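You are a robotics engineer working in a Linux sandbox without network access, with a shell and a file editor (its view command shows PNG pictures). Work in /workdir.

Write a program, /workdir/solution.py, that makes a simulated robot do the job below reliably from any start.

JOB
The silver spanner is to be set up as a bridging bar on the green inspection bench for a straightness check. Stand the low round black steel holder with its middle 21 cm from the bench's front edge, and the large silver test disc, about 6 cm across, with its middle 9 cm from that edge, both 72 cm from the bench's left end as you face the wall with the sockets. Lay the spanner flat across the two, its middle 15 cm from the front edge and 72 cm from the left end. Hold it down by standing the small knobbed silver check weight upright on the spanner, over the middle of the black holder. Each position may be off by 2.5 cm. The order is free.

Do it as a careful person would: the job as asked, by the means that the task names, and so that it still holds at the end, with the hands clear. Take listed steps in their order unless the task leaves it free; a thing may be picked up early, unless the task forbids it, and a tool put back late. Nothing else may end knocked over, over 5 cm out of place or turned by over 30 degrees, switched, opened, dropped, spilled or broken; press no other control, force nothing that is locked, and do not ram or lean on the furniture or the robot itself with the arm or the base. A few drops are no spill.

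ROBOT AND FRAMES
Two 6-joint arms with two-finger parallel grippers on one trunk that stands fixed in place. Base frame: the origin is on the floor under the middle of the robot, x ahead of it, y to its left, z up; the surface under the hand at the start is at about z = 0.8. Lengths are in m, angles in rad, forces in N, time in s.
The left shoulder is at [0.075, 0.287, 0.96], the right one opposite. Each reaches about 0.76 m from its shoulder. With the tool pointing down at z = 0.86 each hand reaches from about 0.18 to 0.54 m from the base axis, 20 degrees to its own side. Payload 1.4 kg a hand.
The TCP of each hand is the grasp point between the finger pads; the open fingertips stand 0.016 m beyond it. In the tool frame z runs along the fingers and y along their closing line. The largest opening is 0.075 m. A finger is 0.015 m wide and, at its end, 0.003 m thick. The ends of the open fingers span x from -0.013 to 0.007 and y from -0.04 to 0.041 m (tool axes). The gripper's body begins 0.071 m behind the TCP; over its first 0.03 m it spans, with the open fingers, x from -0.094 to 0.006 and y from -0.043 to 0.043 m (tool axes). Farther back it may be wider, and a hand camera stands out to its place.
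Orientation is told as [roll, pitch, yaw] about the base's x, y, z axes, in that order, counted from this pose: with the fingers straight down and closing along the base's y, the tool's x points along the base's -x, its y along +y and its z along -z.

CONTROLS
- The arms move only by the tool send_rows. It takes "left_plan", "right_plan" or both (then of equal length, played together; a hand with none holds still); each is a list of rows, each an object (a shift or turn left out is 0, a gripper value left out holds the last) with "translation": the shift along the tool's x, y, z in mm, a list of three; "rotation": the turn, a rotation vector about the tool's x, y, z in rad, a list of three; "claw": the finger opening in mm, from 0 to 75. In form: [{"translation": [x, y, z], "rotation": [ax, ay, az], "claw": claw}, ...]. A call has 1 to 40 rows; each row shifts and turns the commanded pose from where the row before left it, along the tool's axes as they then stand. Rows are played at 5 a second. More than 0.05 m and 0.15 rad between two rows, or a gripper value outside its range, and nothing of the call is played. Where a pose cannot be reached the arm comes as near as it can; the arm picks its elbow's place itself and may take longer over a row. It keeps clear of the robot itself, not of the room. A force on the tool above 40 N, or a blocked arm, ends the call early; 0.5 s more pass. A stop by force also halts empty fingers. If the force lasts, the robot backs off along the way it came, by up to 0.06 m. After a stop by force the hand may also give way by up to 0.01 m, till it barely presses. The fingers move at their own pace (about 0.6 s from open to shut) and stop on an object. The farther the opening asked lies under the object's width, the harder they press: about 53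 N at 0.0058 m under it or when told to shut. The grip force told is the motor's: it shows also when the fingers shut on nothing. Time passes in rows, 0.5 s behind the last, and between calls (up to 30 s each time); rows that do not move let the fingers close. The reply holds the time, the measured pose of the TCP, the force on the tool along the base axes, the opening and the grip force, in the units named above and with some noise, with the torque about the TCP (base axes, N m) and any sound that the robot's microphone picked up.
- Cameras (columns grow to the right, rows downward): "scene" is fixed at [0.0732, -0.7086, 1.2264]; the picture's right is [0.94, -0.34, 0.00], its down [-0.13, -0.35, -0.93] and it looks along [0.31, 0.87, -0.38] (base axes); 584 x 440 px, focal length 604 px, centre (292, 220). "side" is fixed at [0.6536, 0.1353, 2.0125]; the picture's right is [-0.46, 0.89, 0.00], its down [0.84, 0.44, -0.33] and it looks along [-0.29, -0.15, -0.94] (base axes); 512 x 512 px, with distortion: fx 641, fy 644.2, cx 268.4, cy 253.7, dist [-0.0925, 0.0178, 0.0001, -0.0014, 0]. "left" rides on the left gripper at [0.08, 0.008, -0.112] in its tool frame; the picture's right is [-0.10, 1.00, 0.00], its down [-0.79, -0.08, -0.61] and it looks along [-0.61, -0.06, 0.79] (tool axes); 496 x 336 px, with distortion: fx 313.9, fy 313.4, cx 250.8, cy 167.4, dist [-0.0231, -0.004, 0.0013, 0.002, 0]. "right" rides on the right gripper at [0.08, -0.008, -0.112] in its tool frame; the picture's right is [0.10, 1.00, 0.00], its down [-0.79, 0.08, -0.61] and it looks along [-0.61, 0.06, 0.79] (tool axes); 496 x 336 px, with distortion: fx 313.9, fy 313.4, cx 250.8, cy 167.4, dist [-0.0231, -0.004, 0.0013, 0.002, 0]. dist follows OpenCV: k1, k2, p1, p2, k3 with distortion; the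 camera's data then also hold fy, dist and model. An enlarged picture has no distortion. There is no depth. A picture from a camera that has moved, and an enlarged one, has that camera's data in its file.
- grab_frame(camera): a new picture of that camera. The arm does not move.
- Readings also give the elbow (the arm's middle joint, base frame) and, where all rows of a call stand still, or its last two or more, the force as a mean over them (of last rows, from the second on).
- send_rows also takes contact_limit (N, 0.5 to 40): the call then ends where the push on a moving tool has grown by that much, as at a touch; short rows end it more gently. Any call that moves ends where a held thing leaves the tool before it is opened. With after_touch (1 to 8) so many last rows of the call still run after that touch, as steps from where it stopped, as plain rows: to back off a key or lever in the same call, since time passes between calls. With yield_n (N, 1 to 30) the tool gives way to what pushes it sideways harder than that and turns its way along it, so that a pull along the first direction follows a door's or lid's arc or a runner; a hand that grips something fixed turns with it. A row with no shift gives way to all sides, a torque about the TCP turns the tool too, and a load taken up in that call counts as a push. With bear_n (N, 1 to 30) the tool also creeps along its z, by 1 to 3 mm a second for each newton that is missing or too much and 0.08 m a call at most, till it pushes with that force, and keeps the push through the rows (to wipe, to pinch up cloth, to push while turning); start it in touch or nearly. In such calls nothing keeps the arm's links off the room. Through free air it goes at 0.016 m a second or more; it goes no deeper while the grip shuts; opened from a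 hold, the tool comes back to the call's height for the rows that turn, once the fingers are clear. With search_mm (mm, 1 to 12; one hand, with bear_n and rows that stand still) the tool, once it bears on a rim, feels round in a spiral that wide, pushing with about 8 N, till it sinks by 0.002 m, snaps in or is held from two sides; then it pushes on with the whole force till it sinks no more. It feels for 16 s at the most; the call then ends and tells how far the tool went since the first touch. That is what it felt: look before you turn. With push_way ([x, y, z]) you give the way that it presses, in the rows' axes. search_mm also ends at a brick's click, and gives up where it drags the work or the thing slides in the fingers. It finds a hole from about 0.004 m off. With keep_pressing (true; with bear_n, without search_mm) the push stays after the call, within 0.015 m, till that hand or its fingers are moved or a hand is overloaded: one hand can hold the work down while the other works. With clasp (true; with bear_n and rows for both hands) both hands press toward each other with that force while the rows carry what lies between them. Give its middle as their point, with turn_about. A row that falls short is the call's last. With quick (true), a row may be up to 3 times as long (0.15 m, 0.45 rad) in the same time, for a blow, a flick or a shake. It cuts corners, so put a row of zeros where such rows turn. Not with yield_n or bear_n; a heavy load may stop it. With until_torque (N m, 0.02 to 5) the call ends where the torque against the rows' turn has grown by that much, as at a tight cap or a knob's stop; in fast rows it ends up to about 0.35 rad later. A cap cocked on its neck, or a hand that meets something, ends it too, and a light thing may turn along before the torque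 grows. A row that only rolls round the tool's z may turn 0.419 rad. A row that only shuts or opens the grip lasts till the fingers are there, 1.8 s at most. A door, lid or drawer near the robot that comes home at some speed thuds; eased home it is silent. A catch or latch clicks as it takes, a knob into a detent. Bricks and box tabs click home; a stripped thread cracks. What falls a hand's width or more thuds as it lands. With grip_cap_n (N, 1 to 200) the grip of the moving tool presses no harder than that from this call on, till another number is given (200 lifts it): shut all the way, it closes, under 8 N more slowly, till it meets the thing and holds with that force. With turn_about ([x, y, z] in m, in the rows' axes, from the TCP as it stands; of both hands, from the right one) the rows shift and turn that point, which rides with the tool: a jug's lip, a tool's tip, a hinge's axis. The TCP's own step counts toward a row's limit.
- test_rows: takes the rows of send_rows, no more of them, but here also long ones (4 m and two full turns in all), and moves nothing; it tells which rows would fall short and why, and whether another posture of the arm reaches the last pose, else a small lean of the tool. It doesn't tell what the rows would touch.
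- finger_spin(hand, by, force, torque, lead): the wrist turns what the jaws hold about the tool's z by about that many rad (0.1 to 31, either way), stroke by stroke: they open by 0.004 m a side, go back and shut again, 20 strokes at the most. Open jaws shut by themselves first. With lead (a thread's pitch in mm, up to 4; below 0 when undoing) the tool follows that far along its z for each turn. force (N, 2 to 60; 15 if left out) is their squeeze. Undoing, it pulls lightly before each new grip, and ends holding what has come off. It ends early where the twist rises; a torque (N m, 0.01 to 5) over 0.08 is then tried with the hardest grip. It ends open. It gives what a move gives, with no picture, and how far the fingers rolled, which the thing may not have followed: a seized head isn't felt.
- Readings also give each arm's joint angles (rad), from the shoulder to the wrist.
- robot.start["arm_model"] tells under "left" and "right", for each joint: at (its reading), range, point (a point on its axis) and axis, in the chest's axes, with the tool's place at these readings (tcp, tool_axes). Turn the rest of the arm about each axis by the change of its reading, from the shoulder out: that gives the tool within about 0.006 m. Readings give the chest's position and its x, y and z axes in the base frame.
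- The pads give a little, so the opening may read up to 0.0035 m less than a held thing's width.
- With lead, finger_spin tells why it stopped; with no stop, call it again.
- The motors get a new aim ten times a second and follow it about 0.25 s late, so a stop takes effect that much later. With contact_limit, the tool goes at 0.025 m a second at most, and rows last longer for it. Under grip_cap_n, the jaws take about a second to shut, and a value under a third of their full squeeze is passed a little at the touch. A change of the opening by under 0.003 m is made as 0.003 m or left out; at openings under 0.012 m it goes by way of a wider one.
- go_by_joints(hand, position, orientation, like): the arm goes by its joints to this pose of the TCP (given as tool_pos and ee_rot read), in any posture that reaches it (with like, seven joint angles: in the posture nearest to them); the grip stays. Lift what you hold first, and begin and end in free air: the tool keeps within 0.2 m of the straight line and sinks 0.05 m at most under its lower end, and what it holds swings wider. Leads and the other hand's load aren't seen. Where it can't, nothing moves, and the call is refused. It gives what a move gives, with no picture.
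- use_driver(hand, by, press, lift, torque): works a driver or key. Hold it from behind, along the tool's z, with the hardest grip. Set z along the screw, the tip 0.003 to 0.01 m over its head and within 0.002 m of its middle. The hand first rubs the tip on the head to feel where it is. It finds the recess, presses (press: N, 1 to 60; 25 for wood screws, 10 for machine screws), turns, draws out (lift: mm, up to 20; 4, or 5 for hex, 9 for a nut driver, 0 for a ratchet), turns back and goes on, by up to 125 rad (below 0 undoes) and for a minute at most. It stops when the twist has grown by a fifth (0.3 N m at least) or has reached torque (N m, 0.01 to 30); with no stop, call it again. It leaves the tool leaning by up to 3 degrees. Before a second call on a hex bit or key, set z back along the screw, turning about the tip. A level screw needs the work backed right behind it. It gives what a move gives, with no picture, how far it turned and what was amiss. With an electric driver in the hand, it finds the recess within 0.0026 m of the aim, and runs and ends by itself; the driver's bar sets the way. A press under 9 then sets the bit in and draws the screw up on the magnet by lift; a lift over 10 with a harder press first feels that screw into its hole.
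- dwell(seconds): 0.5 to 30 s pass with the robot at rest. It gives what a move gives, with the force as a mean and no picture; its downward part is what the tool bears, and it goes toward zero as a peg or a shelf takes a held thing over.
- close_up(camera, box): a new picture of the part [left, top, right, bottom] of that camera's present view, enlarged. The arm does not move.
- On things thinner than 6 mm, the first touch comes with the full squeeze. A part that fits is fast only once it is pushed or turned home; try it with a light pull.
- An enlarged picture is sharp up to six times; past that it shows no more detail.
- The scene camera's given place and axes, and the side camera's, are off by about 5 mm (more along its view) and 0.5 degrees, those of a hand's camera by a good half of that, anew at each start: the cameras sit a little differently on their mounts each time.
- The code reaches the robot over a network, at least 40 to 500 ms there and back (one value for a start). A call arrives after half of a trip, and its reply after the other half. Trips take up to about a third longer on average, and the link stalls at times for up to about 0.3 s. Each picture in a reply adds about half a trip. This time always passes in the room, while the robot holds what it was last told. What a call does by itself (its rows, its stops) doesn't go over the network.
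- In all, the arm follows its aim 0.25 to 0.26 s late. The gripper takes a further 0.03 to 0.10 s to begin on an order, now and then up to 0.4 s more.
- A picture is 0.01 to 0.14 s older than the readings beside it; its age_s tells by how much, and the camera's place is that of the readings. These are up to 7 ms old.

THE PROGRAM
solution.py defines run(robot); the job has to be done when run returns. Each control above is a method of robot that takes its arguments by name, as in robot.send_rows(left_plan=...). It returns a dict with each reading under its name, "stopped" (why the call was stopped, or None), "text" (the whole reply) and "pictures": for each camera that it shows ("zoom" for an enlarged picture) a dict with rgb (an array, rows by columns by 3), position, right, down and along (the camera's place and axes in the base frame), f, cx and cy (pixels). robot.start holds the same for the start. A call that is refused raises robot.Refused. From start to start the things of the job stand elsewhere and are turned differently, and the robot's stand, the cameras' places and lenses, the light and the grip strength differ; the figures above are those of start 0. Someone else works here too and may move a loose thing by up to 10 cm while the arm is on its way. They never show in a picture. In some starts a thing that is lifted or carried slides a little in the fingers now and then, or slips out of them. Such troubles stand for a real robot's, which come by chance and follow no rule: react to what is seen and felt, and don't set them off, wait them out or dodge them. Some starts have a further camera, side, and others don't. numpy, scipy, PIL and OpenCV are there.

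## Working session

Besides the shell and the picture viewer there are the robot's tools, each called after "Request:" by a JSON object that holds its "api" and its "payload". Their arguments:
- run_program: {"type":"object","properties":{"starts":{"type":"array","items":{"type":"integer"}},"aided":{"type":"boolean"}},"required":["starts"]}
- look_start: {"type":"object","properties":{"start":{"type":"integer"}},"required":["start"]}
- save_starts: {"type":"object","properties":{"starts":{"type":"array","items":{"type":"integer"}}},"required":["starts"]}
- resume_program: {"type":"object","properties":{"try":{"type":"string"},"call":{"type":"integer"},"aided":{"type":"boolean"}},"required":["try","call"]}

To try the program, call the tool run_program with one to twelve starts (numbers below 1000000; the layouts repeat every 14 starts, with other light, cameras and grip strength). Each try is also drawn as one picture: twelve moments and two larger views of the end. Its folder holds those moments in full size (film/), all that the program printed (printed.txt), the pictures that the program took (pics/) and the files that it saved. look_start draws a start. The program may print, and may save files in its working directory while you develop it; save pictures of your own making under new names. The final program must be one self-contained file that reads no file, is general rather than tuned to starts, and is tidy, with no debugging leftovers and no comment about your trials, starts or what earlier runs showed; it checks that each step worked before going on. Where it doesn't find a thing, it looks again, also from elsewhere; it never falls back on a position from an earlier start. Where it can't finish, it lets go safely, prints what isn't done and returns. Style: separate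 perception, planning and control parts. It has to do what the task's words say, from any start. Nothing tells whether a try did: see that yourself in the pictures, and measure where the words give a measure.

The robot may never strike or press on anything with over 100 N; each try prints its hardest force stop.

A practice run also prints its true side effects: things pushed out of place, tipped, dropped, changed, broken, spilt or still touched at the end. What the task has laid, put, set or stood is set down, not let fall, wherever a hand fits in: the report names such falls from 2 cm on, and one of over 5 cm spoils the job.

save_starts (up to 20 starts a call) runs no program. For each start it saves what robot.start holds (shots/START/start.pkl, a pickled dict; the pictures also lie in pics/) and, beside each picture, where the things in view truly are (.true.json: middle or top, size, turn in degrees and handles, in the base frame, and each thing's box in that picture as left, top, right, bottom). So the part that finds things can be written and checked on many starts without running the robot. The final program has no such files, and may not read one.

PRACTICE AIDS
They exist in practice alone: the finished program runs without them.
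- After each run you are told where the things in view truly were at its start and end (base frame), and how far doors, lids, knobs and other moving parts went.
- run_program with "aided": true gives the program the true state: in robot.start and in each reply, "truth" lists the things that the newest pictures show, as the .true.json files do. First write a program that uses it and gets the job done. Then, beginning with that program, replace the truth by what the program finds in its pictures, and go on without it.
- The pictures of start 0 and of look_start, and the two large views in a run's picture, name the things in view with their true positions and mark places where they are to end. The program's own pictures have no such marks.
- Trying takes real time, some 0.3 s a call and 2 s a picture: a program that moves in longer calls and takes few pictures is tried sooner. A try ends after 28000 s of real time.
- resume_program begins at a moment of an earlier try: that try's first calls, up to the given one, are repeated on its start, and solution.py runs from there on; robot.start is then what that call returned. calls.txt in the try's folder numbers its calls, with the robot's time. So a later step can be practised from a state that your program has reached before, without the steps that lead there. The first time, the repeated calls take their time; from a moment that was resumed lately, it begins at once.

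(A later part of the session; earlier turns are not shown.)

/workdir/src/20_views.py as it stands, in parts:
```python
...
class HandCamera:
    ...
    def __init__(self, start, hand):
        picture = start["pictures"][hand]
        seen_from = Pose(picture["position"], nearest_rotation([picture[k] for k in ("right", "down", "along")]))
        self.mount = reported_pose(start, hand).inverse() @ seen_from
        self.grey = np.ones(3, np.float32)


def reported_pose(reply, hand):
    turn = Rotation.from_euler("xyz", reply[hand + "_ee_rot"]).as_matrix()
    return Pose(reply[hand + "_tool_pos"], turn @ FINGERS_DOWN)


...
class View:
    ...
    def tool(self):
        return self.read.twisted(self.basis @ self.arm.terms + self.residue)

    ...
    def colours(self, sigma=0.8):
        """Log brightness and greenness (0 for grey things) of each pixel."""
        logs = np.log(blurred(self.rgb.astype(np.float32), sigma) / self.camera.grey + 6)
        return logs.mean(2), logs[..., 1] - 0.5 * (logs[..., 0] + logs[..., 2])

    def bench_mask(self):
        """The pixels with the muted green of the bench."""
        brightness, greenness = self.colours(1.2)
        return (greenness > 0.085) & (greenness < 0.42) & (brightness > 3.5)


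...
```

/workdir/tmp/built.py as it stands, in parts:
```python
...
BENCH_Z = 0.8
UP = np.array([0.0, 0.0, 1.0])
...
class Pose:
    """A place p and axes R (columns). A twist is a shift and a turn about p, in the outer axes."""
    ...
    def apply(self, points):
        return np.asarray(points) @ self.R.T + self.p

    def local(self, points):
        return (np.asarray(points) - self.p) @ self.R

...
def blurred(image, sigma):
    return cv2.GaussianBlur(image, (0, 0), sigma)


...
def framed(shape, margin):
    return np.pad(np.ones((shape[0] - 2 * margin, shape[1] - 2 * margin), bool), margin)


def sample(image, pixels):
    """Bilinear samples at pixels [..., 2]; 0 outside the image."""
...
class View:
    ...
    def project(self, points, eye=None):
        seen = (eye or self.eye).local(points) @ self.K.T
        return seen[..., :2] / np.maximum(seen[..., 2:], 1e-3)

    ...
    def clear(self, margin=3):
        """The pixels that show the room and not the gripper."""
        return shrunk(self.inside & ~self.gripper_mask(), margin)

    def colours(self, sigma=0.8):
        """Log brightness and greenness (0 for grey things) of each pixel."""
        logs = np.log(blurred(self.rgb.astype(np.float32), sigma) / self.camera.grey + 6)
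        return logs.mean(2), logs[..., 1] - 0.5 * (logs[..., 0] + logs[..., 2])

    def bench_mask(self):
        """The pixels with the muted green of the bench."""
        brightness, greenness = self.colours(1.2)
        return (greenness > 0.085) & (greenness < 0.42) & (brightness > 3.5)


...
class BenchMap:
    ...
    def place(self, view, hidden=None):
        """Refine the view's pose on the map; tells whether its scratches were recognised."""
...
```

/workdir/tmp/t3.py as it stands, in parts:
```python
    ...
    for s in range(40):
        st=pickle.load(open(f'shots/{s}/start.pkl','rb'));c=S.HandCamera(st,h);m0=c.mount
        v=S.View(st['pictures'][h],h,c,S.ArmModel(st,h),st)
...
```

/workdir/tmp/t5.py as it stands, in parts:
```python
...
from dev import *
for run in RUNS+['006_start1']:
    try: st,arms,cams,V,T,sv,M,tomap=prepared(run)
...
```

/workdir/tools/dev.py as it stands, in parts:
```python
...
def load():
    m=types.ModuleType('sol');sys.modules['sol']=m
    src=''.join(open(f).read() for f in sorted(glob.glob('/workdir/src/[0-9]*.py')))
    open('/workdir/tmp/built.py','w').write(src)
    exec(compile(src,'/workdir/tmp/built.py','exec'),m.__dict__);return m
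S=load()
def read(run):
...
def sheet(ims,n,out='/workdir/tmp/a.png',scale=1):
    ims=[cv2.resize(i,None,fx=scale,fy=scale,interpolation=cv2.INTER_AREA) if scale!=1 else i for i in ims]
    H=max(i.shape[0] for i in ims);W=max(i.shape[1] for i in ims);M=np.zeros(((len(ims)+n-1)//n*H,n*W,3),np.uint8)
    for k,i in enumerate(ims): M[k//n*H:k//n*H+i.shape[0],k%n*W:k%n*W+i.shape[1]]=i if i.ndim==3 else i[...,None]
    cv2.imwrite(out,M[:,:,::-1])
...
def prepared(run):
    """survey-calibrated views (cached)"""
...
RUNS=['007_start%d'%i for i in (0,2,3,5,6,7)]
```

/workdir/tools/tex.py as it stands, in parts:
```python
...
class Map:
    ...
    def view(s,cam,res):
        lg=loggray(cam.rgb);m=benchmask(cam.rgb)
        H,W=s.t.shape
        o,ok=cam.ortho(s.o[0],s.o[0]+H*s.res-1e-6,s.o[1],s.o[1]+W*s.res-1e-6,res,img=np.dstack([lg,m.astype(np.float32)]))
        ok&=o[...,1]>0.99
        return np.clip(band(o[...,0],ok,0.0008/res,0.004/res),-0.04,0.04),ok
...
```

View /workdir/tmp/a.png

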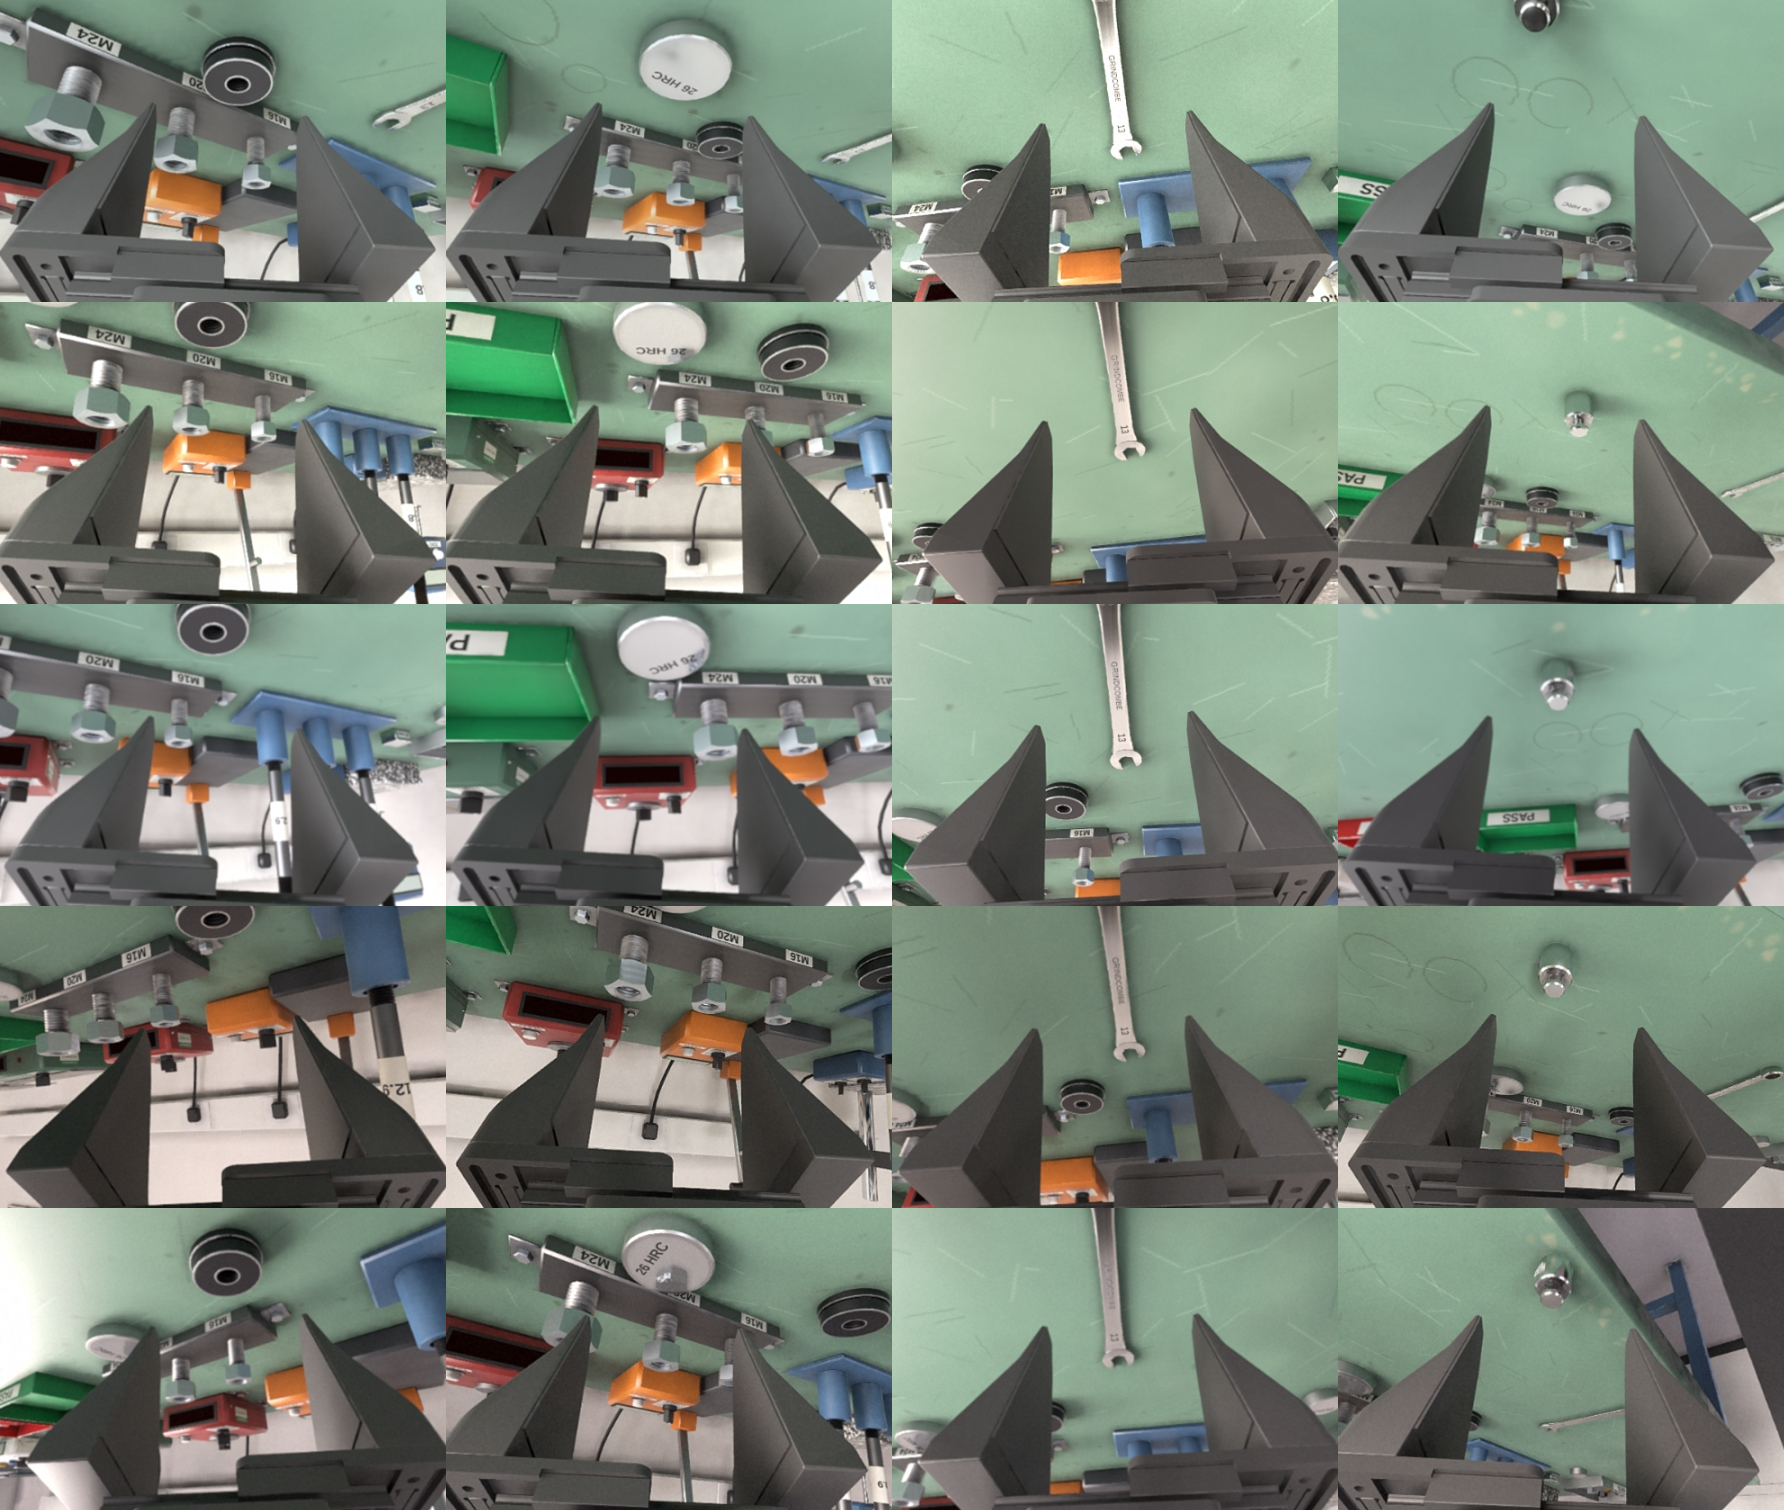

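```bash
cd /workdir && cat > tmp/v3.py <<'E'
import sys;sys.path.insert(0,'tools')
from dev import *
ims=[]
for run in ['007_start3','007_start7','007_start0']:
    st,arms,cams,V,T,sv,M,tomap=prepared(run)
    for a,b in zip(V,V[1:]):
        if a.tag.startswith('hover ') :
            M.place(a);b.residue=a.residue
            n=a.tag[6:]
            if n=='spanner':
                c=tomap(T[n]['centre'])
                xs=np.arange(-.095,.095,.00015);ys=np.arange(.022,-.022,-.00015)
                P=np.stack(np.broadcast_arrays(c[0]+xs[None],c[1]+ys[:,None],.8065),-1)
                im=S.sample(b.rgb,b.project(P)).copy();im2=S.sample(a.rgb,a.project(P));k=im.sum(2)==0;im[k]=im2[k]
                for x in range(-90,91,10):
                    u=int((x/1000+.095)/.00015);cv2.line(im,(u,0),(u,12),(255,0,0));cv2.putText(im,str(x),(u-10,25),0,.4,(255,0,0))
                for y in range(-20,21,5):
                    u=int((.022-y/1000)/.00015);cv2.line(im,(0,u),(12,u),(255,0,0));cv2.line(im,(im.shape[1]-12,u),(im.shape[1],u),(255,0,0))
                ims.append(im)
st,arms,cams,V,T,sv,M,tomap=prepared('006_start1')
print([v.tag for v in V])
c=tomap(T['spanner']['centre'])
for b in V:
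    if b.tag=='spanner':
        P=np.stack(np.broadcast_arrays(c[0]+xs[None],c[1]+ys[:,None],.8065),-1)
        ims.append(S.sample(b.rgb,b.project(P)).copy())
sheet(ims,1)
print(T['spanner'])
E
python3 tmp/v3.py
```

```text
['sweep', 'sweep', 'sweep', 'sweep', 'sweep', 'sweep', 'sweep', 'sweep', 'fingers', 'sweep', 'sweep', 'sweep', 'sweep', 'sweep', 'sweep', 'sweep', 'sweep', 'sweep', 'sweep', 'fingers', 'sweep', 'sweep', 'sweep', 'weight', 'sweep', 'sweep', 'spanner', 'sweep', 'spanner']
{'name': 'spanner', 'centre': [0.423, 0.256, 0.804], 'size': [0.174, 0.03, 0.009], 'yaw': 0.0, 'tilt': 1, 'foot_top_z': [0.798, 0.809], 'handles': [[0.424, 0.255, 0.804]]}
```

View /workdir/tmp/a.png

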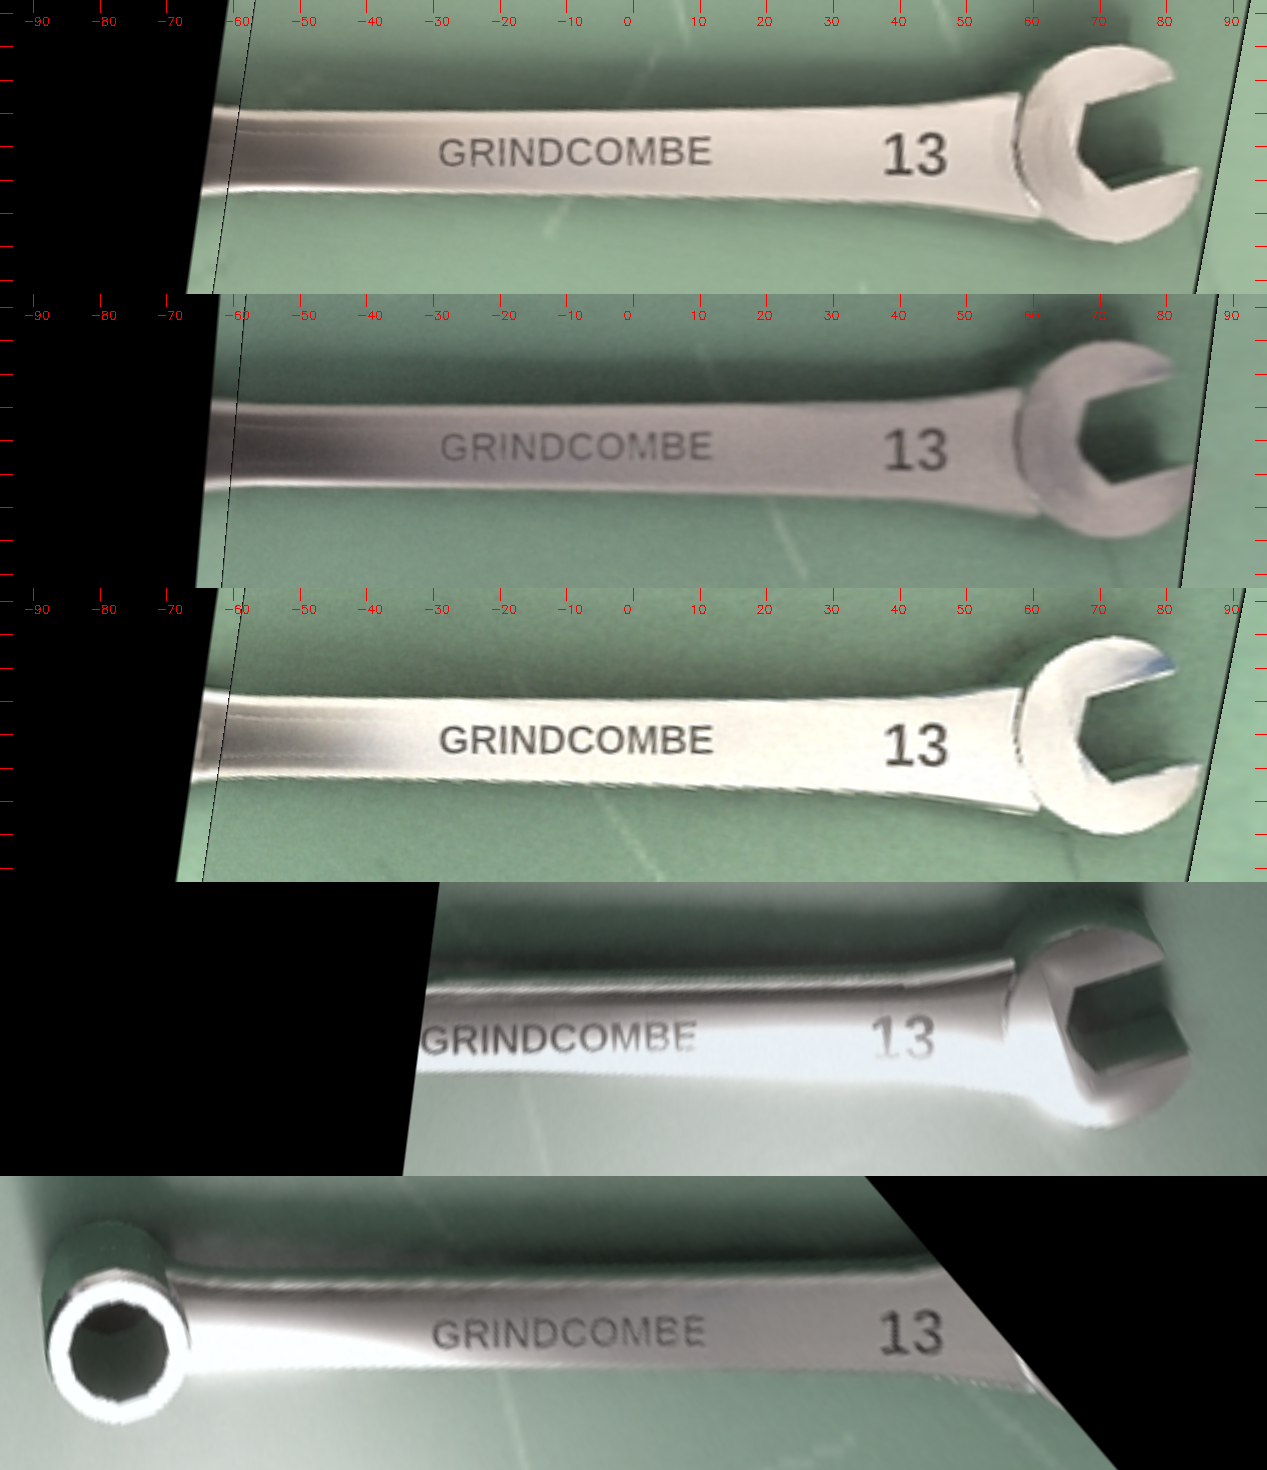

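```bash
cd /workdir && cat > src/35_things.py <<'E'


# ----------------------------------------------------------------------------
# Perception: the things of the job
# ----------------------------------------------------------------------------

def circle(radius, z, count, x=0.0):
    """Points on a level circle, and its tangents."""
    angles = (np.arange(count) + 0.5) * 2 * np.pi / count
    cos, sin, zero = np.cos(angles), np.sin(angles), np.zeros(count)
    return np.column_stack([x + radius * cos, radius * sin, zero + z]), np.column_stack([-sin, cos, zero])


class RoundShape:
    """A turned thing, standing on the origin. Its profile and its visible rims are (radius, height) in mm."""

    round = True

    def __init__(self, name, profile, rims, face, grip_width, dark=False):
        self.name, self.grip_width, self.dark = name, grip_width, dark
        self.profile, self.rims = np.array(profile) / 1000, np.array(rims) / 1000
        self.radius, self.height = self.profile.max(0)
        self.faces = np.vstack([circle(r / 1000, z / 1000, 8)[0] for r, z in face])
        self.corners = np.vstack([circle(r, z, 12)[0] for r, z in self.profile])
        self.discs = np.array([[0, 0, 0, self.radius]])

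    def surround(self, eye):
        """Spots on the bench beside the thing that it does not hide."""
        spots = circle(self.radius + 0.008, 0, 16)[0]
        return spots[spots[:, :2] @ eye[:2] > -0.3 * self.radius * np.linalg.norm(eye[:2])]

    def edges(self, eye):
        """Points and tangents of the edges seen from eye."""
        parts = [circle(r, z, int(12 + 900 * r)) for r, z in self.rims]
        across = np.cross(UP, eye) / (np.linalg.norm(eye[:2]) + 1e-9)
        for (r0, z0), (r1, z1) in zip(self.profile, self.profile[1:]):
            if r0 == r1 and np.linalg.norm(eye[:2]) > 0.5 * abs(eye[2]):
                for z, side in itertools.product(np.arange(z0 + 0.002, z1, 0.003), (-1, 1)):
                    parts.append(([side * r0 * across + z * UP], [UP]))
        points, tangents = (np.vstack(part) for part in zip(*parts))
        rays = (eye - points) / np.linalg.norm(eye - points, axis=1, keepdims=True)
        probes = points[:, None] + rays[:, None] * np.arange(0.002, 0.05, 0.002)[:, None]
        walls = np.interp(probes[..., 2], self.profile[:, 1], self.profile[:, 0], left=0, right=0)
        seen = (np.linalg.norm(probes[..., :2], axis=2) > walls - 0.0004).all(1)
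        return points[seen], tangents[seen]


class SpannerShape:
    """The spanner at rest on the origin, with x from its ring to its open head."""

    name, round, dark = "spanner", False, False
    radius, height, grip_width = 0.087, 0.009, 0.013
    RING_X, RING_RADIUS, RING_BORE = -0.0767, 0.0103, 0.007
    HEAD_X, HEAD_RADIUS, HEAD_TOP = 0.0723, 0.0147, 0.0058

    def __init__(self):
        xs = np.linspace(-0.064, 0.056, 25)
        halves = np.interp(xs, [-0.064, -0.058, 0, 0.04, 0.058], [0.0065, 0.006, 0.0066, 0.0072, 0.0093])
        shaft = np.column_stack([xs, halves, np.interp(xs, [-0.066, 0.058], [0.0062, 0.005])])
        parts = [(side, np.gradient(side, axis=0)) for side in (shaft, shaft * [1, -1, 1])]
        for x, radius, z, hidden in ((self.RING_X, self.RING_RADIUS, self.height, (0.8, 1.1)),
                                     (self.RING_X, self.RING_BORE, self.height, (1.1, 1.1)),
                                     (self.HEAD_X, self.HEAD_RADIUS, self.HEAD_TOP, (0.6, 0.75))):
            points, tangents = circle(radius, z, int(12 + 1200 * radius), x)
            seen = (tangents[:, 1] < hidden[0]) & (tangents[:, 1] > -hidden[1])
            parts.append((points[seen], tangents[seen]))
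        self.points, self.tangents = (np.vstack(part) for part in zip(*parts))
        self.faces = shaft[::2] * [1, 0, 1]
        self.beside = np.vstack([(shaft[1::4] + [0, 0.008, 0]) * [1, side, 0] for side in (-1, 1)])
        self.corners = np.vstack([circle(radius, z, 12, x)[0] for z in (0, self.height)
                                  for x, radius in ((self.RING_X, self.RING_RADIUS), (self.HEAD_X, self.HEAD_RADIUS))])
        xs = np.linspace(self.RING_X, self.HEAD_X, 13)
        self.discs = np.column_stack([xs, 0 * xs, 0 * xs, np.where(xs > 0.06, self.HEAD_RADIUS, self.RING_RADIUS)])

    def surround(self, eye):
        return self.beside

    def edges(self, eye):
        return self.points, self.tangents


HOLDER = RoundShape("holder", profile=[(26, 0), (26, 6), (24, 6.1), (24, 18)],
                    rims=[(26, 0), (25.7, 6), (23.6, 18), (7.2, 18)], face=[(12, 18), (19, 18)],
                    grip_width=0.05, dark=True)
DISC = RoundShape("disc", profile=[(32, 0), (32, 15)], rims=[(32, 0), (31.6, 14.7)], face=[(12, 15), (26, 15)],
                  grip_width=0.064)
WEIGHT = RoundShape("weight", profile=[(12, 0), (12, 22), (10.8, 23), (4.5, 23.1), (4.5, 29), (7.5, 30.4),
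                                       (7.5, 33.4), (6.3, 35)],
                    rims=[(12, 0), (11.6, 22.4), (6.9, 34.3)], face=[(4, 35), (9.5, 23)], grip_width=0.024)
SPANNER = SpannerShape()
SHAPES = (HOLDER, DISC, SPANNER, WEIGHT)


class Evidence:
    """What a view shows at each pixel, and how well a shape at a pose agrees with that."""

    def __init__(self, view, hidden=None):
        self.view, self.eye = view, view.eye
        self.known = view.clear(2) & framed(view.inside.shape, 2)
        if hidden is not None:
            self.known &= ~hidden
        brightness, greenness = view.colours(0.7)
        slopes = sum((cv2.Sobel(layer, -1, 1, 0) / 8 + 1j * cv2.Sobel(layer, -1, 0, 1) / 8) ** 2
                     for layer in (brightness, 1.5 * greenness))
        slope = np.sqrt(slopes) * 10000
        thin = cv2.Canny(slope.real.astype(np.int16), slope.imag.astype(np.int16), 60, 60, L2gradient=True) > 0
        slopes *= (thin & self.known) / (np.abs(slopes) + 0.02 ** 2)
        self.doubled = np.dstack([slopes.real, slopes.imag]).astype(np.float32)
        self.ridges = {}
        green = view.bench_mask()
        level = np.median(brightness[green & self.known]) if (green & self.known).any() else brightness.mean()
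        grey = np.clip((0.11 - greenness) / 0.05, 0, 1)
        dark = np.clip((level - brightness) / 0.3 + 0.3, 0, 1)
        self.kinds = np.dstack([grey, np.maximum(grey, dark) * dark, green]).astype(np.float32)
        self.kinds = np.dstack([self.kinds * self.known[..., None], self.known]).astype(np.float32)

    def _ridge(self, width):
        """Edge directions (doubled angles), spread over about that many pixels."""
        level = int(np.clip(round(2 * np.log2(width)), 0, 7))
        if level not in self.ridges:
            sigma = 2 ** (level / 2)
            self.ridges[level] = np.dstack([2.5 * sigma * blurred(self.doubled, sigma), self.known]).astype(np.float32)
        return self.ridges[level]

    def _pixels(self, points, places, axes):
        return self.view.project(places[:, None] + points @ axes.transpose(0, 2, 1), self.eye)

    def edge_support(self, edges, places, axes, slack):
        """For each pose the share of the edges that are found within slack, and the share in view."""
        points, tangents = edges
        pixels = self._pixels(points, places, axes)
        ways = (self._pixels(points + 0.01 * tangents, places, axes) - pixels) @ [1, 1j]
        ways = -ways ** 2 / (np.abs(ways) ** 2 + 1e-9)
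        width = slack * self.view.K[0, 0] / np.linalg.norm(places.mean(0) - self.eye.p)
        found = sample(self._ridge(width), pixels)
        support = np.tanh(1.5 * (found[..., 0] * ways.real + found[..., 1] * ways.imag))
        return support.mean(1), found[..., 2].mean(1)

    def colour_support(self, shape, eye, places, axes):
        """For each pose the share of its face with the shape's colour, and that of green beside it."""
        shares = []
        for points, kind in ((shape.faces, 1 if shape.dark else 0), (shape.surround(eye), 2)):
            found = sample(self.kinds, self._pixels(points, places, axes)).mean(1)
            shares.append(found[:, kind] / np.maximum(found[:, 3], 0.3))
        return shares

    def fit(self, shape, pose, moves, slack):
        """The best pose nearby; moves are the twists for a step of 1 m, and slack is the first step."""
        moves = np.array(moves, float)
        steps = np.array(list(itertools.product((0, -1, 1, -2, 2), repeat=len(moves)))) @ moves
        while slack > 0.0001:
            edges = shape.edges(pose.local(self.eye.p))
            axes = Rotation.from_rotvec(slack * steps[:, 3:]).as_matrix() @ pose.R
            places = pose.p + slack * steps[:, :3]
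            support, seen = self.edge_support(edges, places, axes, slack)
            best = np.argmax(support / np.maximum(seen, 0.3))
            pose, slack = Pose(places[best], axes[best]), slack * 0.55
        return pose

    def rating(self, shape, pose, slack=0.0008, on_bench=True):
        """How well the shape at this pose agrees with the picture (0 to 1), and the share of it in view."""
        eye, places, axes = pose.local(self.eye.p), pose.p[None], pose.R[None]
        (support,), (seen,) = self.edge_support(shape.edges(eye), places, axes, slack)
        (face,), (beside,) = self.colour_support(shape, eye, places, axes)
        colour = min(1, 0.2 + 1.2 * face) * (min(1, 0.4 + 1.2 * beside) if on_bench else 1)
        return colour * support / max(seen, 0.3), seen

    def candidates(self, shape, near=None, within=0.5, count=3):
        """Poses on the bench at which this view may show the shape."""
        near = self.eye.p if near is None else near
        steps = np.arange(-within, within, 0.004)
        places = np.stack(np.broadcast_arrays(near[0] + steps[:, None], near[1] + steps, BENCH_Z), -1).reshape(-1, 3)
        places = places[np.linalg.norm(places - self.eye.p, axis=1) < 0.55]
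        spots = shape.faces[::3] if shape.round else np.array([[0, 0, 0.006]])
        kinds = sample(self.kinds, self.view.project(places[:, None] + spots, self.eye))
        places = places[kinds[..., 1 if shape.dark else 0].mean(1) > 0.35]
        if shape.round:
            yaws = np.arctan2(self.eye.p[1] - places[:, 1], self.eye.p[0] - places[:, 0])
        else:
            places, yaws = np.repeat(places, 40, axis=0), np.tile(np.arange(40) * np.pi / 40, len(places))
        if not len(places):
            return []
        axes, eye = Rotation.from_rotvec(yaws[:, None] * UP).as_matrix(), np.array([0.2, 0, 0.25])
        face, beside = self.colour_support(shape, eye, places, axes)
        colour = np.minimum(1, 0.2 + face) * np.minimum(1, 0.3 + beside)
        order = np.argsort(-colour)[:1200]
        places, axes, colour = places[order], axes[order], colour[order]
        if not shape.round:
            places, colour = np.tile(places, (2, 1)), np.tile(colour, 2)
            axes = np.vstack([axes, axes * [-1, -1, 1]])
        scores = colour * self.edge_support(shape.edges(eye), places, axes, 0.002)[0]
        poses = []
        while len(poses) < count and scores.max() > 0.15:
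            best = scores.argmax()
            poses.append(self.fit(shape, Pose(places[best], axes[best]), level_moves(shape), 0.002))
            alike = shape.round or axes[:, :, 0] @ axes[best, :, 0] > 0
            scores[alike & (np.linalg.norm(places - places[best], axis=1) < 0.015)] = 0
        return poses


def level_moves(shape):
    """The twists by which a shape can lie elsewhere on a level top."""
    return np.diag([1, 1, 0, 0, 0, 1 / 0.07])[[0, 1] if shape.round else [0, 1, 5]]


def find_in_views(shape, evidences):
    """The pose on the bench on which the views agree best, and its rating."""
    best = (None, 0.0)
    for evidence in evidences:
        for pose in evidence.candidates(shape):
            if evidence.rating(shape, pose)[0] < 0.3:
                continue
            ratings, seen = np.array([other.rating(shape, pose, 0.0012) for other in evidences]).T
            weights = (seen > 0.5) * seen * [(0.3 / max(0.3, np.linalg.norm(pose.p - other.eye.p))) ** 2
                                            for other in evidences]
            rating = weights @ ratings / (weights.sum() + 0.3)
            if rating > best[1]:
                best = (pose, rating)
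    return best
E
cat > tmp/t6.py <<'E'
import sys;sys.path.insert(0,'tools')
from dev import *
N={'holder':'threaded bolt holder','disc':'hardness test block','spanner':'spanner','weight':'check weight'}
for run in RUNS+['006_start1']:
    st,arms,cams,V,T,sv,M,tomap=prepared(run)
    t0=time.time();E=[S.Evidence(v) for v in sv];t1=time.time()-t0
    for sh in S.SHAPES:
        t0=time.time();p,r=S.find_in_views(sh,E);t2=time.time()-t0;c=tomap(T[N[sh.name]]['centre'])
        wrong=0;single=0;good=[]
        for e in E:
            for q in e.candidates(sh):
                rr,seen=e.rating(sh,q)
                if seen<.5: continue
                if np.linalg.norm((q.p-c)[:2])>0.01 or (not sh.round and abs(q.yaw)>1):
                    single=max(single,rr)
                    ra,se=np.array([o.rating(sh,q,.0012) for o in E]).T;w=(se>.5)*se*[(0.3/max(.3,np.linalg.norm(q.p-o.eye.p)))**2 for o in E];wrong=max(wrong,w@ra/(w.sum()+.3))
                else: good.append(round(float(rr),2))
        print(run,sh.name,None if p is None else (p.p-c)[:2]*1000,'' if sh.round else round(p.yaw*57.3,1),'r %.2f wrong %.2f single wrong %.2f'%(r,wrong,single),good,'%.1f %.1f'%(t1,t2))
E
python3 tmp/t6.py
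```

```text
007_start0 holder [1.4 0.5]  r 0.68 wrong 0.24 single wrong 0.46 [0.75, 0.72, 0.81, 0.48, 0.79, 0.51, 0.72, 0.72, 0.73] 0.4 1.2
007_start0 disc [ 0.  -0.9]  r 0.68 wrong 0.36 single wrong 0.69 [0.61, 0.77, 0.81, 0.76, 0.75, 0.72, 0.73, 0.73] 0.4 1.0
007_start0 spanner [ 0.1 -0.4] -0.3 r 0.78 wrong 0.53 single wrong 0.62 [0.83, 0.86, 0.86, 0.87] 0.4 3.7
007_start0 weight [ 0.3 -2. ]  r 0.64 wrong 0.21 single wrong 0.44 [0.67, 0.64, 0.65, 0.69] 0.4 0.8
007_start2 holder [-0.5  0.6]  r 0.59 wrong 0.25 single wrong 0.47 [0.7, 0.7, 0.54, 0.69, 0.67, 0.63, 0.61, 0.68] 0.4 1.2
007_start2 disc [-0.8 -0.9]  r 0.63 wrong 0.40 single wrong 0.51 [0.75, 0.76, 0.84, 0.76, 0.79] 0.4 1.0
007_start2 spanner [ 0.2 -0.1] -0.7 r 0.73 wrong 0.49 single wrong 0.72 [0.82, 0.81, 0.82, 0.81, 0.81] 0.4 4.1
007_start2 weight [-0.9 -1.4]  r 0.58 wrong 0.17 single wrong 0.38 [0.57, 0.71, 0.61, 0.52, 0.54] 0.4 0.9
007_start3 holder [0.9 0.8]  r 0.62 wrong 0.27 single wrong 0.46 [0.73, 0.64, 0.63, 0.32, 0.68, 0.75, 0.73, 0.72, 0.63, 0.45, 0.58, 0.75] 0.4 1.2
007_start3 disc [ 0.7 -1. ]  r 0.64 wrong 0.37 single wrong 0.70 [0.8, 0.72, 0.36, 0.81, 0.76] 0.4 0.9
007_start3 spanner [ 0.2 -0.6] 0.2 r 0.73 wrong 0.49 single wrong 0.62 [0.81, 0.84, 0.75, 0.87] 0.4 3.3
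007_start3 weight [-0.3 -2.6]  r 0.48 wrong 0.15 single wrong 0.33 [0.54, 0.61] 0.4 0.7
007_start5 holder [-1.1  0.6]  r 0.56 wrong 0.25 single wrong 0.43 [0.63, 0.65, 0.46, 0.61, 0.63, 0.41, 0.39, 0.61, 0.49, 0.56, 0.45, 0.7, 0.65, 0.39] 0.4 1.2
007_start5 disc [-0.5 -0.9]  r 0.57 wrong 0.33 single wrong 0.51 [0.75, 0.76, 0.72] 0.4 0.9
007_start5 spanner [ 0.3 -1. ] -0.2 r 0.72 wrong 0.47 single wrong 0.67 [0.82, 0.85, 0.82] 0.4 4.2
007_start5 weight [ 0.5 -2.7]  r 0.49 wrong 0.16 single wrong 0.30 [0.46, 0.57, 0.64] 0.4 0.8
007_start6 holder [ 0.1 -1.2]  r 0.56 wrong 0.22 single wrong 0.44 [0.64, 0.48, 0.63, 0.46, 0.54, 0.72, 0.53, 0.68, 0.64, 0.38] 0.4 1.2
007_start6 disc [ 0.9 -1.4]  r 0.57 wrong 0.37 single wrong 0.55 [0.76, 0.79, 0.69] 0.4 1.0
007_start6 spanner [ 0.6 -1. ] -0.2 r 0.75 wrong 0.51 single wrong 0.65 [0.8, 0.85, 0.86, 0.79, 0.82, 0.85, 0.87] 0.4 4.1
007_start6 weight [ 0.1 -1.8]  r 0.66 wrong 0.14 single wrong 0.35 [0.73, 0.73, 0.69, 0.65, 0.59, 0.63] 0.4 0.8
007_start7 holder [-0.3  0.4]  r 0.64 wrong 0.24 single wrong 0.46 [0.63, 0.63, 0.71, 0.77, 0.74, 0.73, 0.31, 0.76] 0.5 1.3
007_start7 disc [ 0.5 -0.9]  r 0.65 wrong 0.41 single wrong 0.53 [0.62, 0.35, 0.73, 0.75, 0.82, 0.73, 0.75, 0.44] 0.5 1.0
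007_start7 spanner [ 0.5 -0.3] -0.1 r 0.71 wrong 0.52 single wrong 0.65 [0.69, 0.85, 0.7, 0.84, 0.82, 0.78, 0.77] 0.5 3.7
007_start7 weight [-0.8 -1.8]  r 0.56 wrong 0.17 single wrong 0.36 [0.79, 0.49] 0.5 0.8
006_start1 holder [-0.1 -0.9]  r 0.65 wrong 0.24 single wrong 0.42 [0.69, 0.75, 0.67, 0.69, 0.76, 0.74, 0.76, 0.68, 0.74] 0.5 1.4
006_start1 disc [ 0.4 -1.1]  r 0.71 wrong 0.38 single wrong 0.58 [0.76, 0.74, 0.49, 0.77, 0.81, 0.81, 0.8, 0.66, 0.38] 0.5 1.2
006_start1 spanner [ 0.1 -0.1] -0.2 r 0.67 wrong 0.51 single wrong 0.68 [0.76, 0.76, 0.79, 0.87, 0.86] 0.5 4.6
006_start1 weight [ 0.1 -2.3]  r 0.62 wrong 0.20 single wrong 0.42 [0.63, 0.64, 0.72, 0.73, 0.64] 0.5 1.0
```

```bash
cd /workdir && cat >> tools/dev.py <<'E'
N={'holder':'threaded bolt holder','disc':'hardness test block','spanner':'spanner','weight':'check weight'}
def crop(v,sh,q,txt='',half=50,k=3):
    c=v.project(q.p+[0,0,.008]);M=np.array([[k,0,k*(half-c[0])],[0,k,k*(half-c[1])]],float)
    im=cv2.warpAffine(v.rgb,M,(2*half*k,)*2,flags=cv2.INTER_CUBIC)
    for p in v.project(q.apply(sh.edges(q.local(v.eye.p))[0])): cv2.circle(im,tuple(np.round((M@np.r_[p,1])*16).astype(int).tolist()),12,(255,0,0),-1,cv2.LINE_AA,4)
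    cv2.putText(im,txt,(2,12),0,.45,(255,255,0));return im
E
cat > tmp/t7.py <<'E'
import sys;sys.path.insert(0,'tools')
from dev import *
ims=[]
for run in ['007_start0','007_start3']:
    st,arms,cams,V,T,sv,M,tomap=prepared(run)
    E=[S.Evidence(v) for v in sv]
    for sh in S.SHAPES:
        c=tomap(T[N[sh.name]]['centre']);W=[]
        for e in E:
            for q in e.candidates(sh):
                rr,seen=e.rating(sh,q)
                if seen>.5 and (np.linalg.norm((q.p-c)[:2])>0.01 or (not sh.round and abs(q.yaw)>1)): W.append((rr,seen,e,q))
        W.sort(key=lambda w:-w[0])
        ims+=[crop(e.view,sh,q,'%s %.2f %.2f'%(sh.name,rr,seen),half=60,k=2) for rr,seen,e,q in W[:3]]
sheet(ims,6)
E
python3 tmp/t7.py
```

```text
(no output)
```

View /workdir/tmp/a.png

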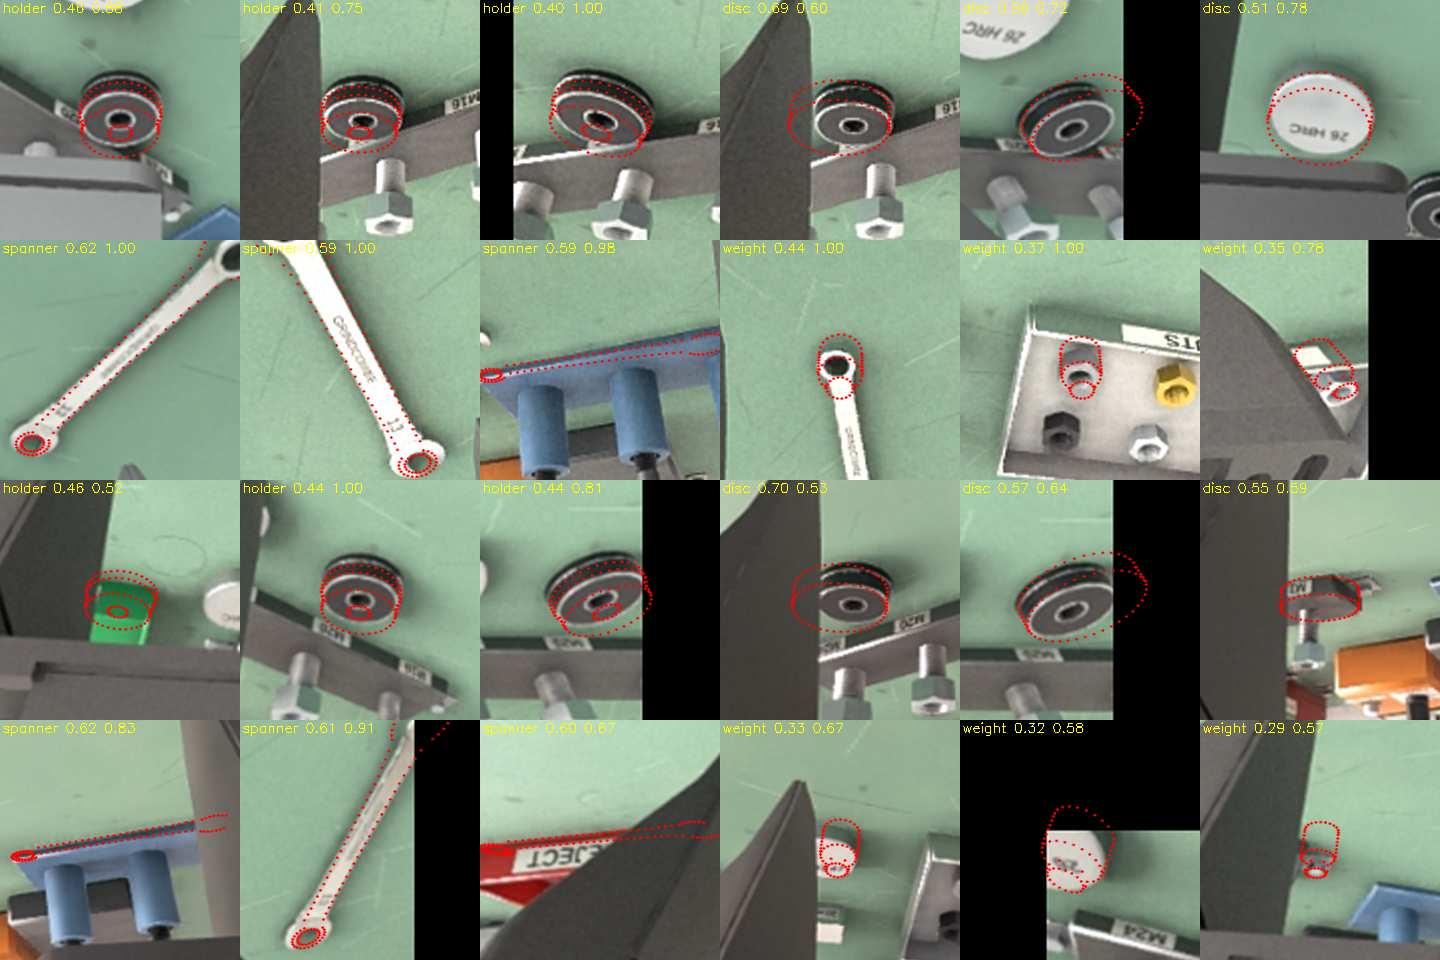

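```bash
cd /workdir && python3 - <<'E'
s=open('src/20_views.py').read()
s=s.replace('''        """Log brightness and greenness (0 for grey things) of each pixel."""''','''        """Log brightness, greenness and redness (both 0 for grey things) of each pixel."""''')
s=s.replace("return logs.mean(2), logs[..., 1] - 0.5 * (logs[..., 0] + logs[..., 2])","return logs.mean(2), logs[..., 1] - 0.5 * (logs[..., 0] + logs[..., 2]), logs[..., 0] - logs[..., 2]")
s=s.replace("brightness, greenness = self.colours(1.2)","brightness, greenness, _ = self.colours(1.2)")
open('src/20_views.py','w').write(s)
s=open('src/35_things.py').read()
s=s.replace("brightness, greenness = view.colours(0.7)","brightness, greenness, redness = view.colours(0.7)")
s=s.replace('''        grey = np.clip((0.11 - greenness) / 0.05, 0, 1)
        dark = np.clip((level - brightness) / 0.3 + 0.3, 0, 1)
        self.kinds = np.dstack([grey, np.maximum(grey, dark) * dark, green]).astype(np.float32)
        self.kinds = np.dstack([self.kinds * self.known[..., None], self.known]).astype(np.float32)
''','''        grey = np.clip((0.12 - greenness) / 0.05, 0, 1) * np.clip((0.4 - np.abs(redness)) / 0.15, 0, 1)
        dark = np.clip((level - brightness) / 0.3 + 0.3, 0, 1)
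        kinds = np.dstack([grey * (1 - 0.6 * dark), grey * dark, green, self.known])
        self.kinds = (kinds * self.known[..., None]).astype(np.float32)
''')
s=s.replace("weights = (seen > 0.5) * seen * [","weights = (seen > 0.6) * seen ** 2 * [")
open('src/35_things.py','w').write(s)
s=open('tmp/t6.py').read()
s=s.replace("w=(se>.5)*se*","w=(se>.6)*se**2*").replace("seen<.5","seen<.7").replace("(q.p-c)[:2])>0.01 or (not sh.round and abs(q.yaw)>1):","(q.p-c)[:2])>0.03:").replace("else: good.append","elif np.linalg.norm((q.p-c)[:2])<0.005 and (sh.round or abs(q.yaw)<1): good.append").replace(",'%.1f %.1f'%(t1,t2))",")").replace(",good",",sorted(good)[:3]")
open('tmp/t6.py','w').write(s)
E
python3 tmp/t6.py; cat > tmp/v4.py <<'E'
import sys;sys.path.insert(0,'tools')
from dev import *
ims=[]
for s in (0,1,2,3,4,5):
    st=pickle.load(open(f'shots/{s}/start.pkl','rb'));p=st['pictures']['scene']
    R=np.array([p['right'],p['down'],p['along']]);tool=S.reported_pose(st,'right')
    xs=np.arange(.04,-.11,-.0003);zs=np.arange(-.12,.04,.0003)
    P=tool.apply(np.stack(np.broadcast_arrays(xs[None],-0.04,zs[:,None]),-1));Q=(P-p['position'])@R.T
    im=S.sample(np.ascontiguousarray(p['rgb']),Q[...,:2]/Q[...,2:]*p['f']+[p['cx']-.5,p['cy']-.5])
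    im=np.clip(im.astype(np.float32)*1.6,0,255).astype(np.uint8)
    for x,z in ((0,0),(.007,.016),(-.013,.016),(-.094,-.071),(.006,-.071)): cv2.circle(im,(int((.04-x)/.0003),int((z+.12)/.0003)),2,(255,0,0),-1)
    ims.append(im)
sheet(ims,3)
E
python3 tmp/v4.py
```

```text
007_start0 holder [1. 1.]  r 0.67 wrong 0.16 single wrong 0.32 [0.72, 0.72, 0.73]
007_start0 disc [ 0.  -0.9]  r 0.67 wrong 0.24 single wrong 0.41 [0.72, 0.73, 0.73]
007_start0 spanner [ 0.1 -0.4] -0.3 r 0.78 wrong 0.36 single wrong 0.57 [0.81, 0.83, 0.86]
007_start0 weight [ 0.3 -2. ]  r 0.64 wrong 0.21 single wrong 0.44 [0.64, 0.65, 0.67]
007_start2 holder [-0.8 -0.4]  r 0.59 wrong 0.20 single wrong 0.34 [0.61, 0.62, 0.63]
007_start2 disc [-0.8 -0.9]  r 0.61 wrong 0.24 single wrong 0.34 [0.76, 0.76]
007_start2 spanner [0.4 0.4] -0.6 r 0.72 wrong 0.39 single wrong 0.51 [0.81, 0.81, 0.82]
007_start2 weight [-0.6 -2. ]  r 0.57 wrong 0.16 single wrong 0.37 [0.52, 0.57, 0.61]
007_start3 holder [0.9 0.8]  r 0.61 wrong 0.18 single wrong 0.42 [0.58, 0.63, 0.63]
007_start3 disc [ 0.7 -1. ]  r 0.63 wrong 0.22 single wrong 0.34 [0.72, 0.76, 0.8]
007_start3 spanner [ 0.1 -0.3] 0.2 r 0.71 wrong 0.38 single wrong 0.51 [0.81, 0.84]
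007_start3 weight [-0.3 -2.6]  r 0.43 wrong 0.14 single wrong 0.29 [0.41, 0.61]
007_start5 holder [-1.1  0.6]  r 0.56 wrong 0.13 single wrong 0.30 [0.56, 0.61, 0.61]
007_start5 disc [-0.5 -0.9]  r 0.55 wrong 0.19 single wrong 0.29 [0.72, 0.75]
007_start5 spanner [ 0.3 -1. ] -0.2 r 0.71 wrong 0.41 single wrong 0.48 [0.82, 0.82, 0.85]
007_start5 weight [ 0.5 -2.7]  r 0.48 wrong 0.14 single wrong 0.30 [0.46, 0.57]
007_start6 holder [ 0.1 -1.2]  r 0.56 wrong 0.19 single wrong 0.36 [0.45, 0.54, 0.63]
007_start6 disc [ 0.9 -1.4]  r 0.51 wrong 0.23 single wrong 0.31 [0.61, 0.69, 0.76]
007_start6 spanner [ 0.6 -1. ] -0.2 r 0.74 wrong 0.32 single wrong 0.60 [0.79, 0.8, 0.82]
007_start6 weight [-0.1 -1.8]  r 0.61 wrong 0.14 single wrong 0.31 [0.59, 0.6, 0.63]
007_start7 holder [-0.3 -0.1]  r 0.64 wrong 0.20 single wrong 0.35 [0.63, 0.63, 0.71]
007_start7 disc [ 0.3 -1. ]  r 0.61 wrong 0.26 single wrong 0.32 [0.44, 0.62, 0.71]
007_start7 spanner [ 0.5 -0.3] -0.1 r 0.69 wrong 0.23 single wrong 0.38 [0.69, 0.7, 0.76]
007_start7 weight [-0.2 -0.5]  r 0.35 wrong 0.18 single wrong 0.36 [0.33]
006_start1 holder [-0.1 -0.9]  r 0.65 wrong 0.15 single wrong 0.34 [0.57, 0.67, 0.68]
006_start1 disc [ 0.4 -1.1]  r 0.69 wrong 0.23 single wrong 0.30 [0.66, 0.74, 0.76]
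006_start1 spanner [ 0.1 -0.1] -0.2 r 0.64 wrong 0.28 single wrong 0.53 [0.76, 0.76, 0.79]
006_start1 weight [ 0.3 -2.4]  r 0.49 wrong 0.16 single wrong 0.32 [0.46, 0.52, 0.64]
```

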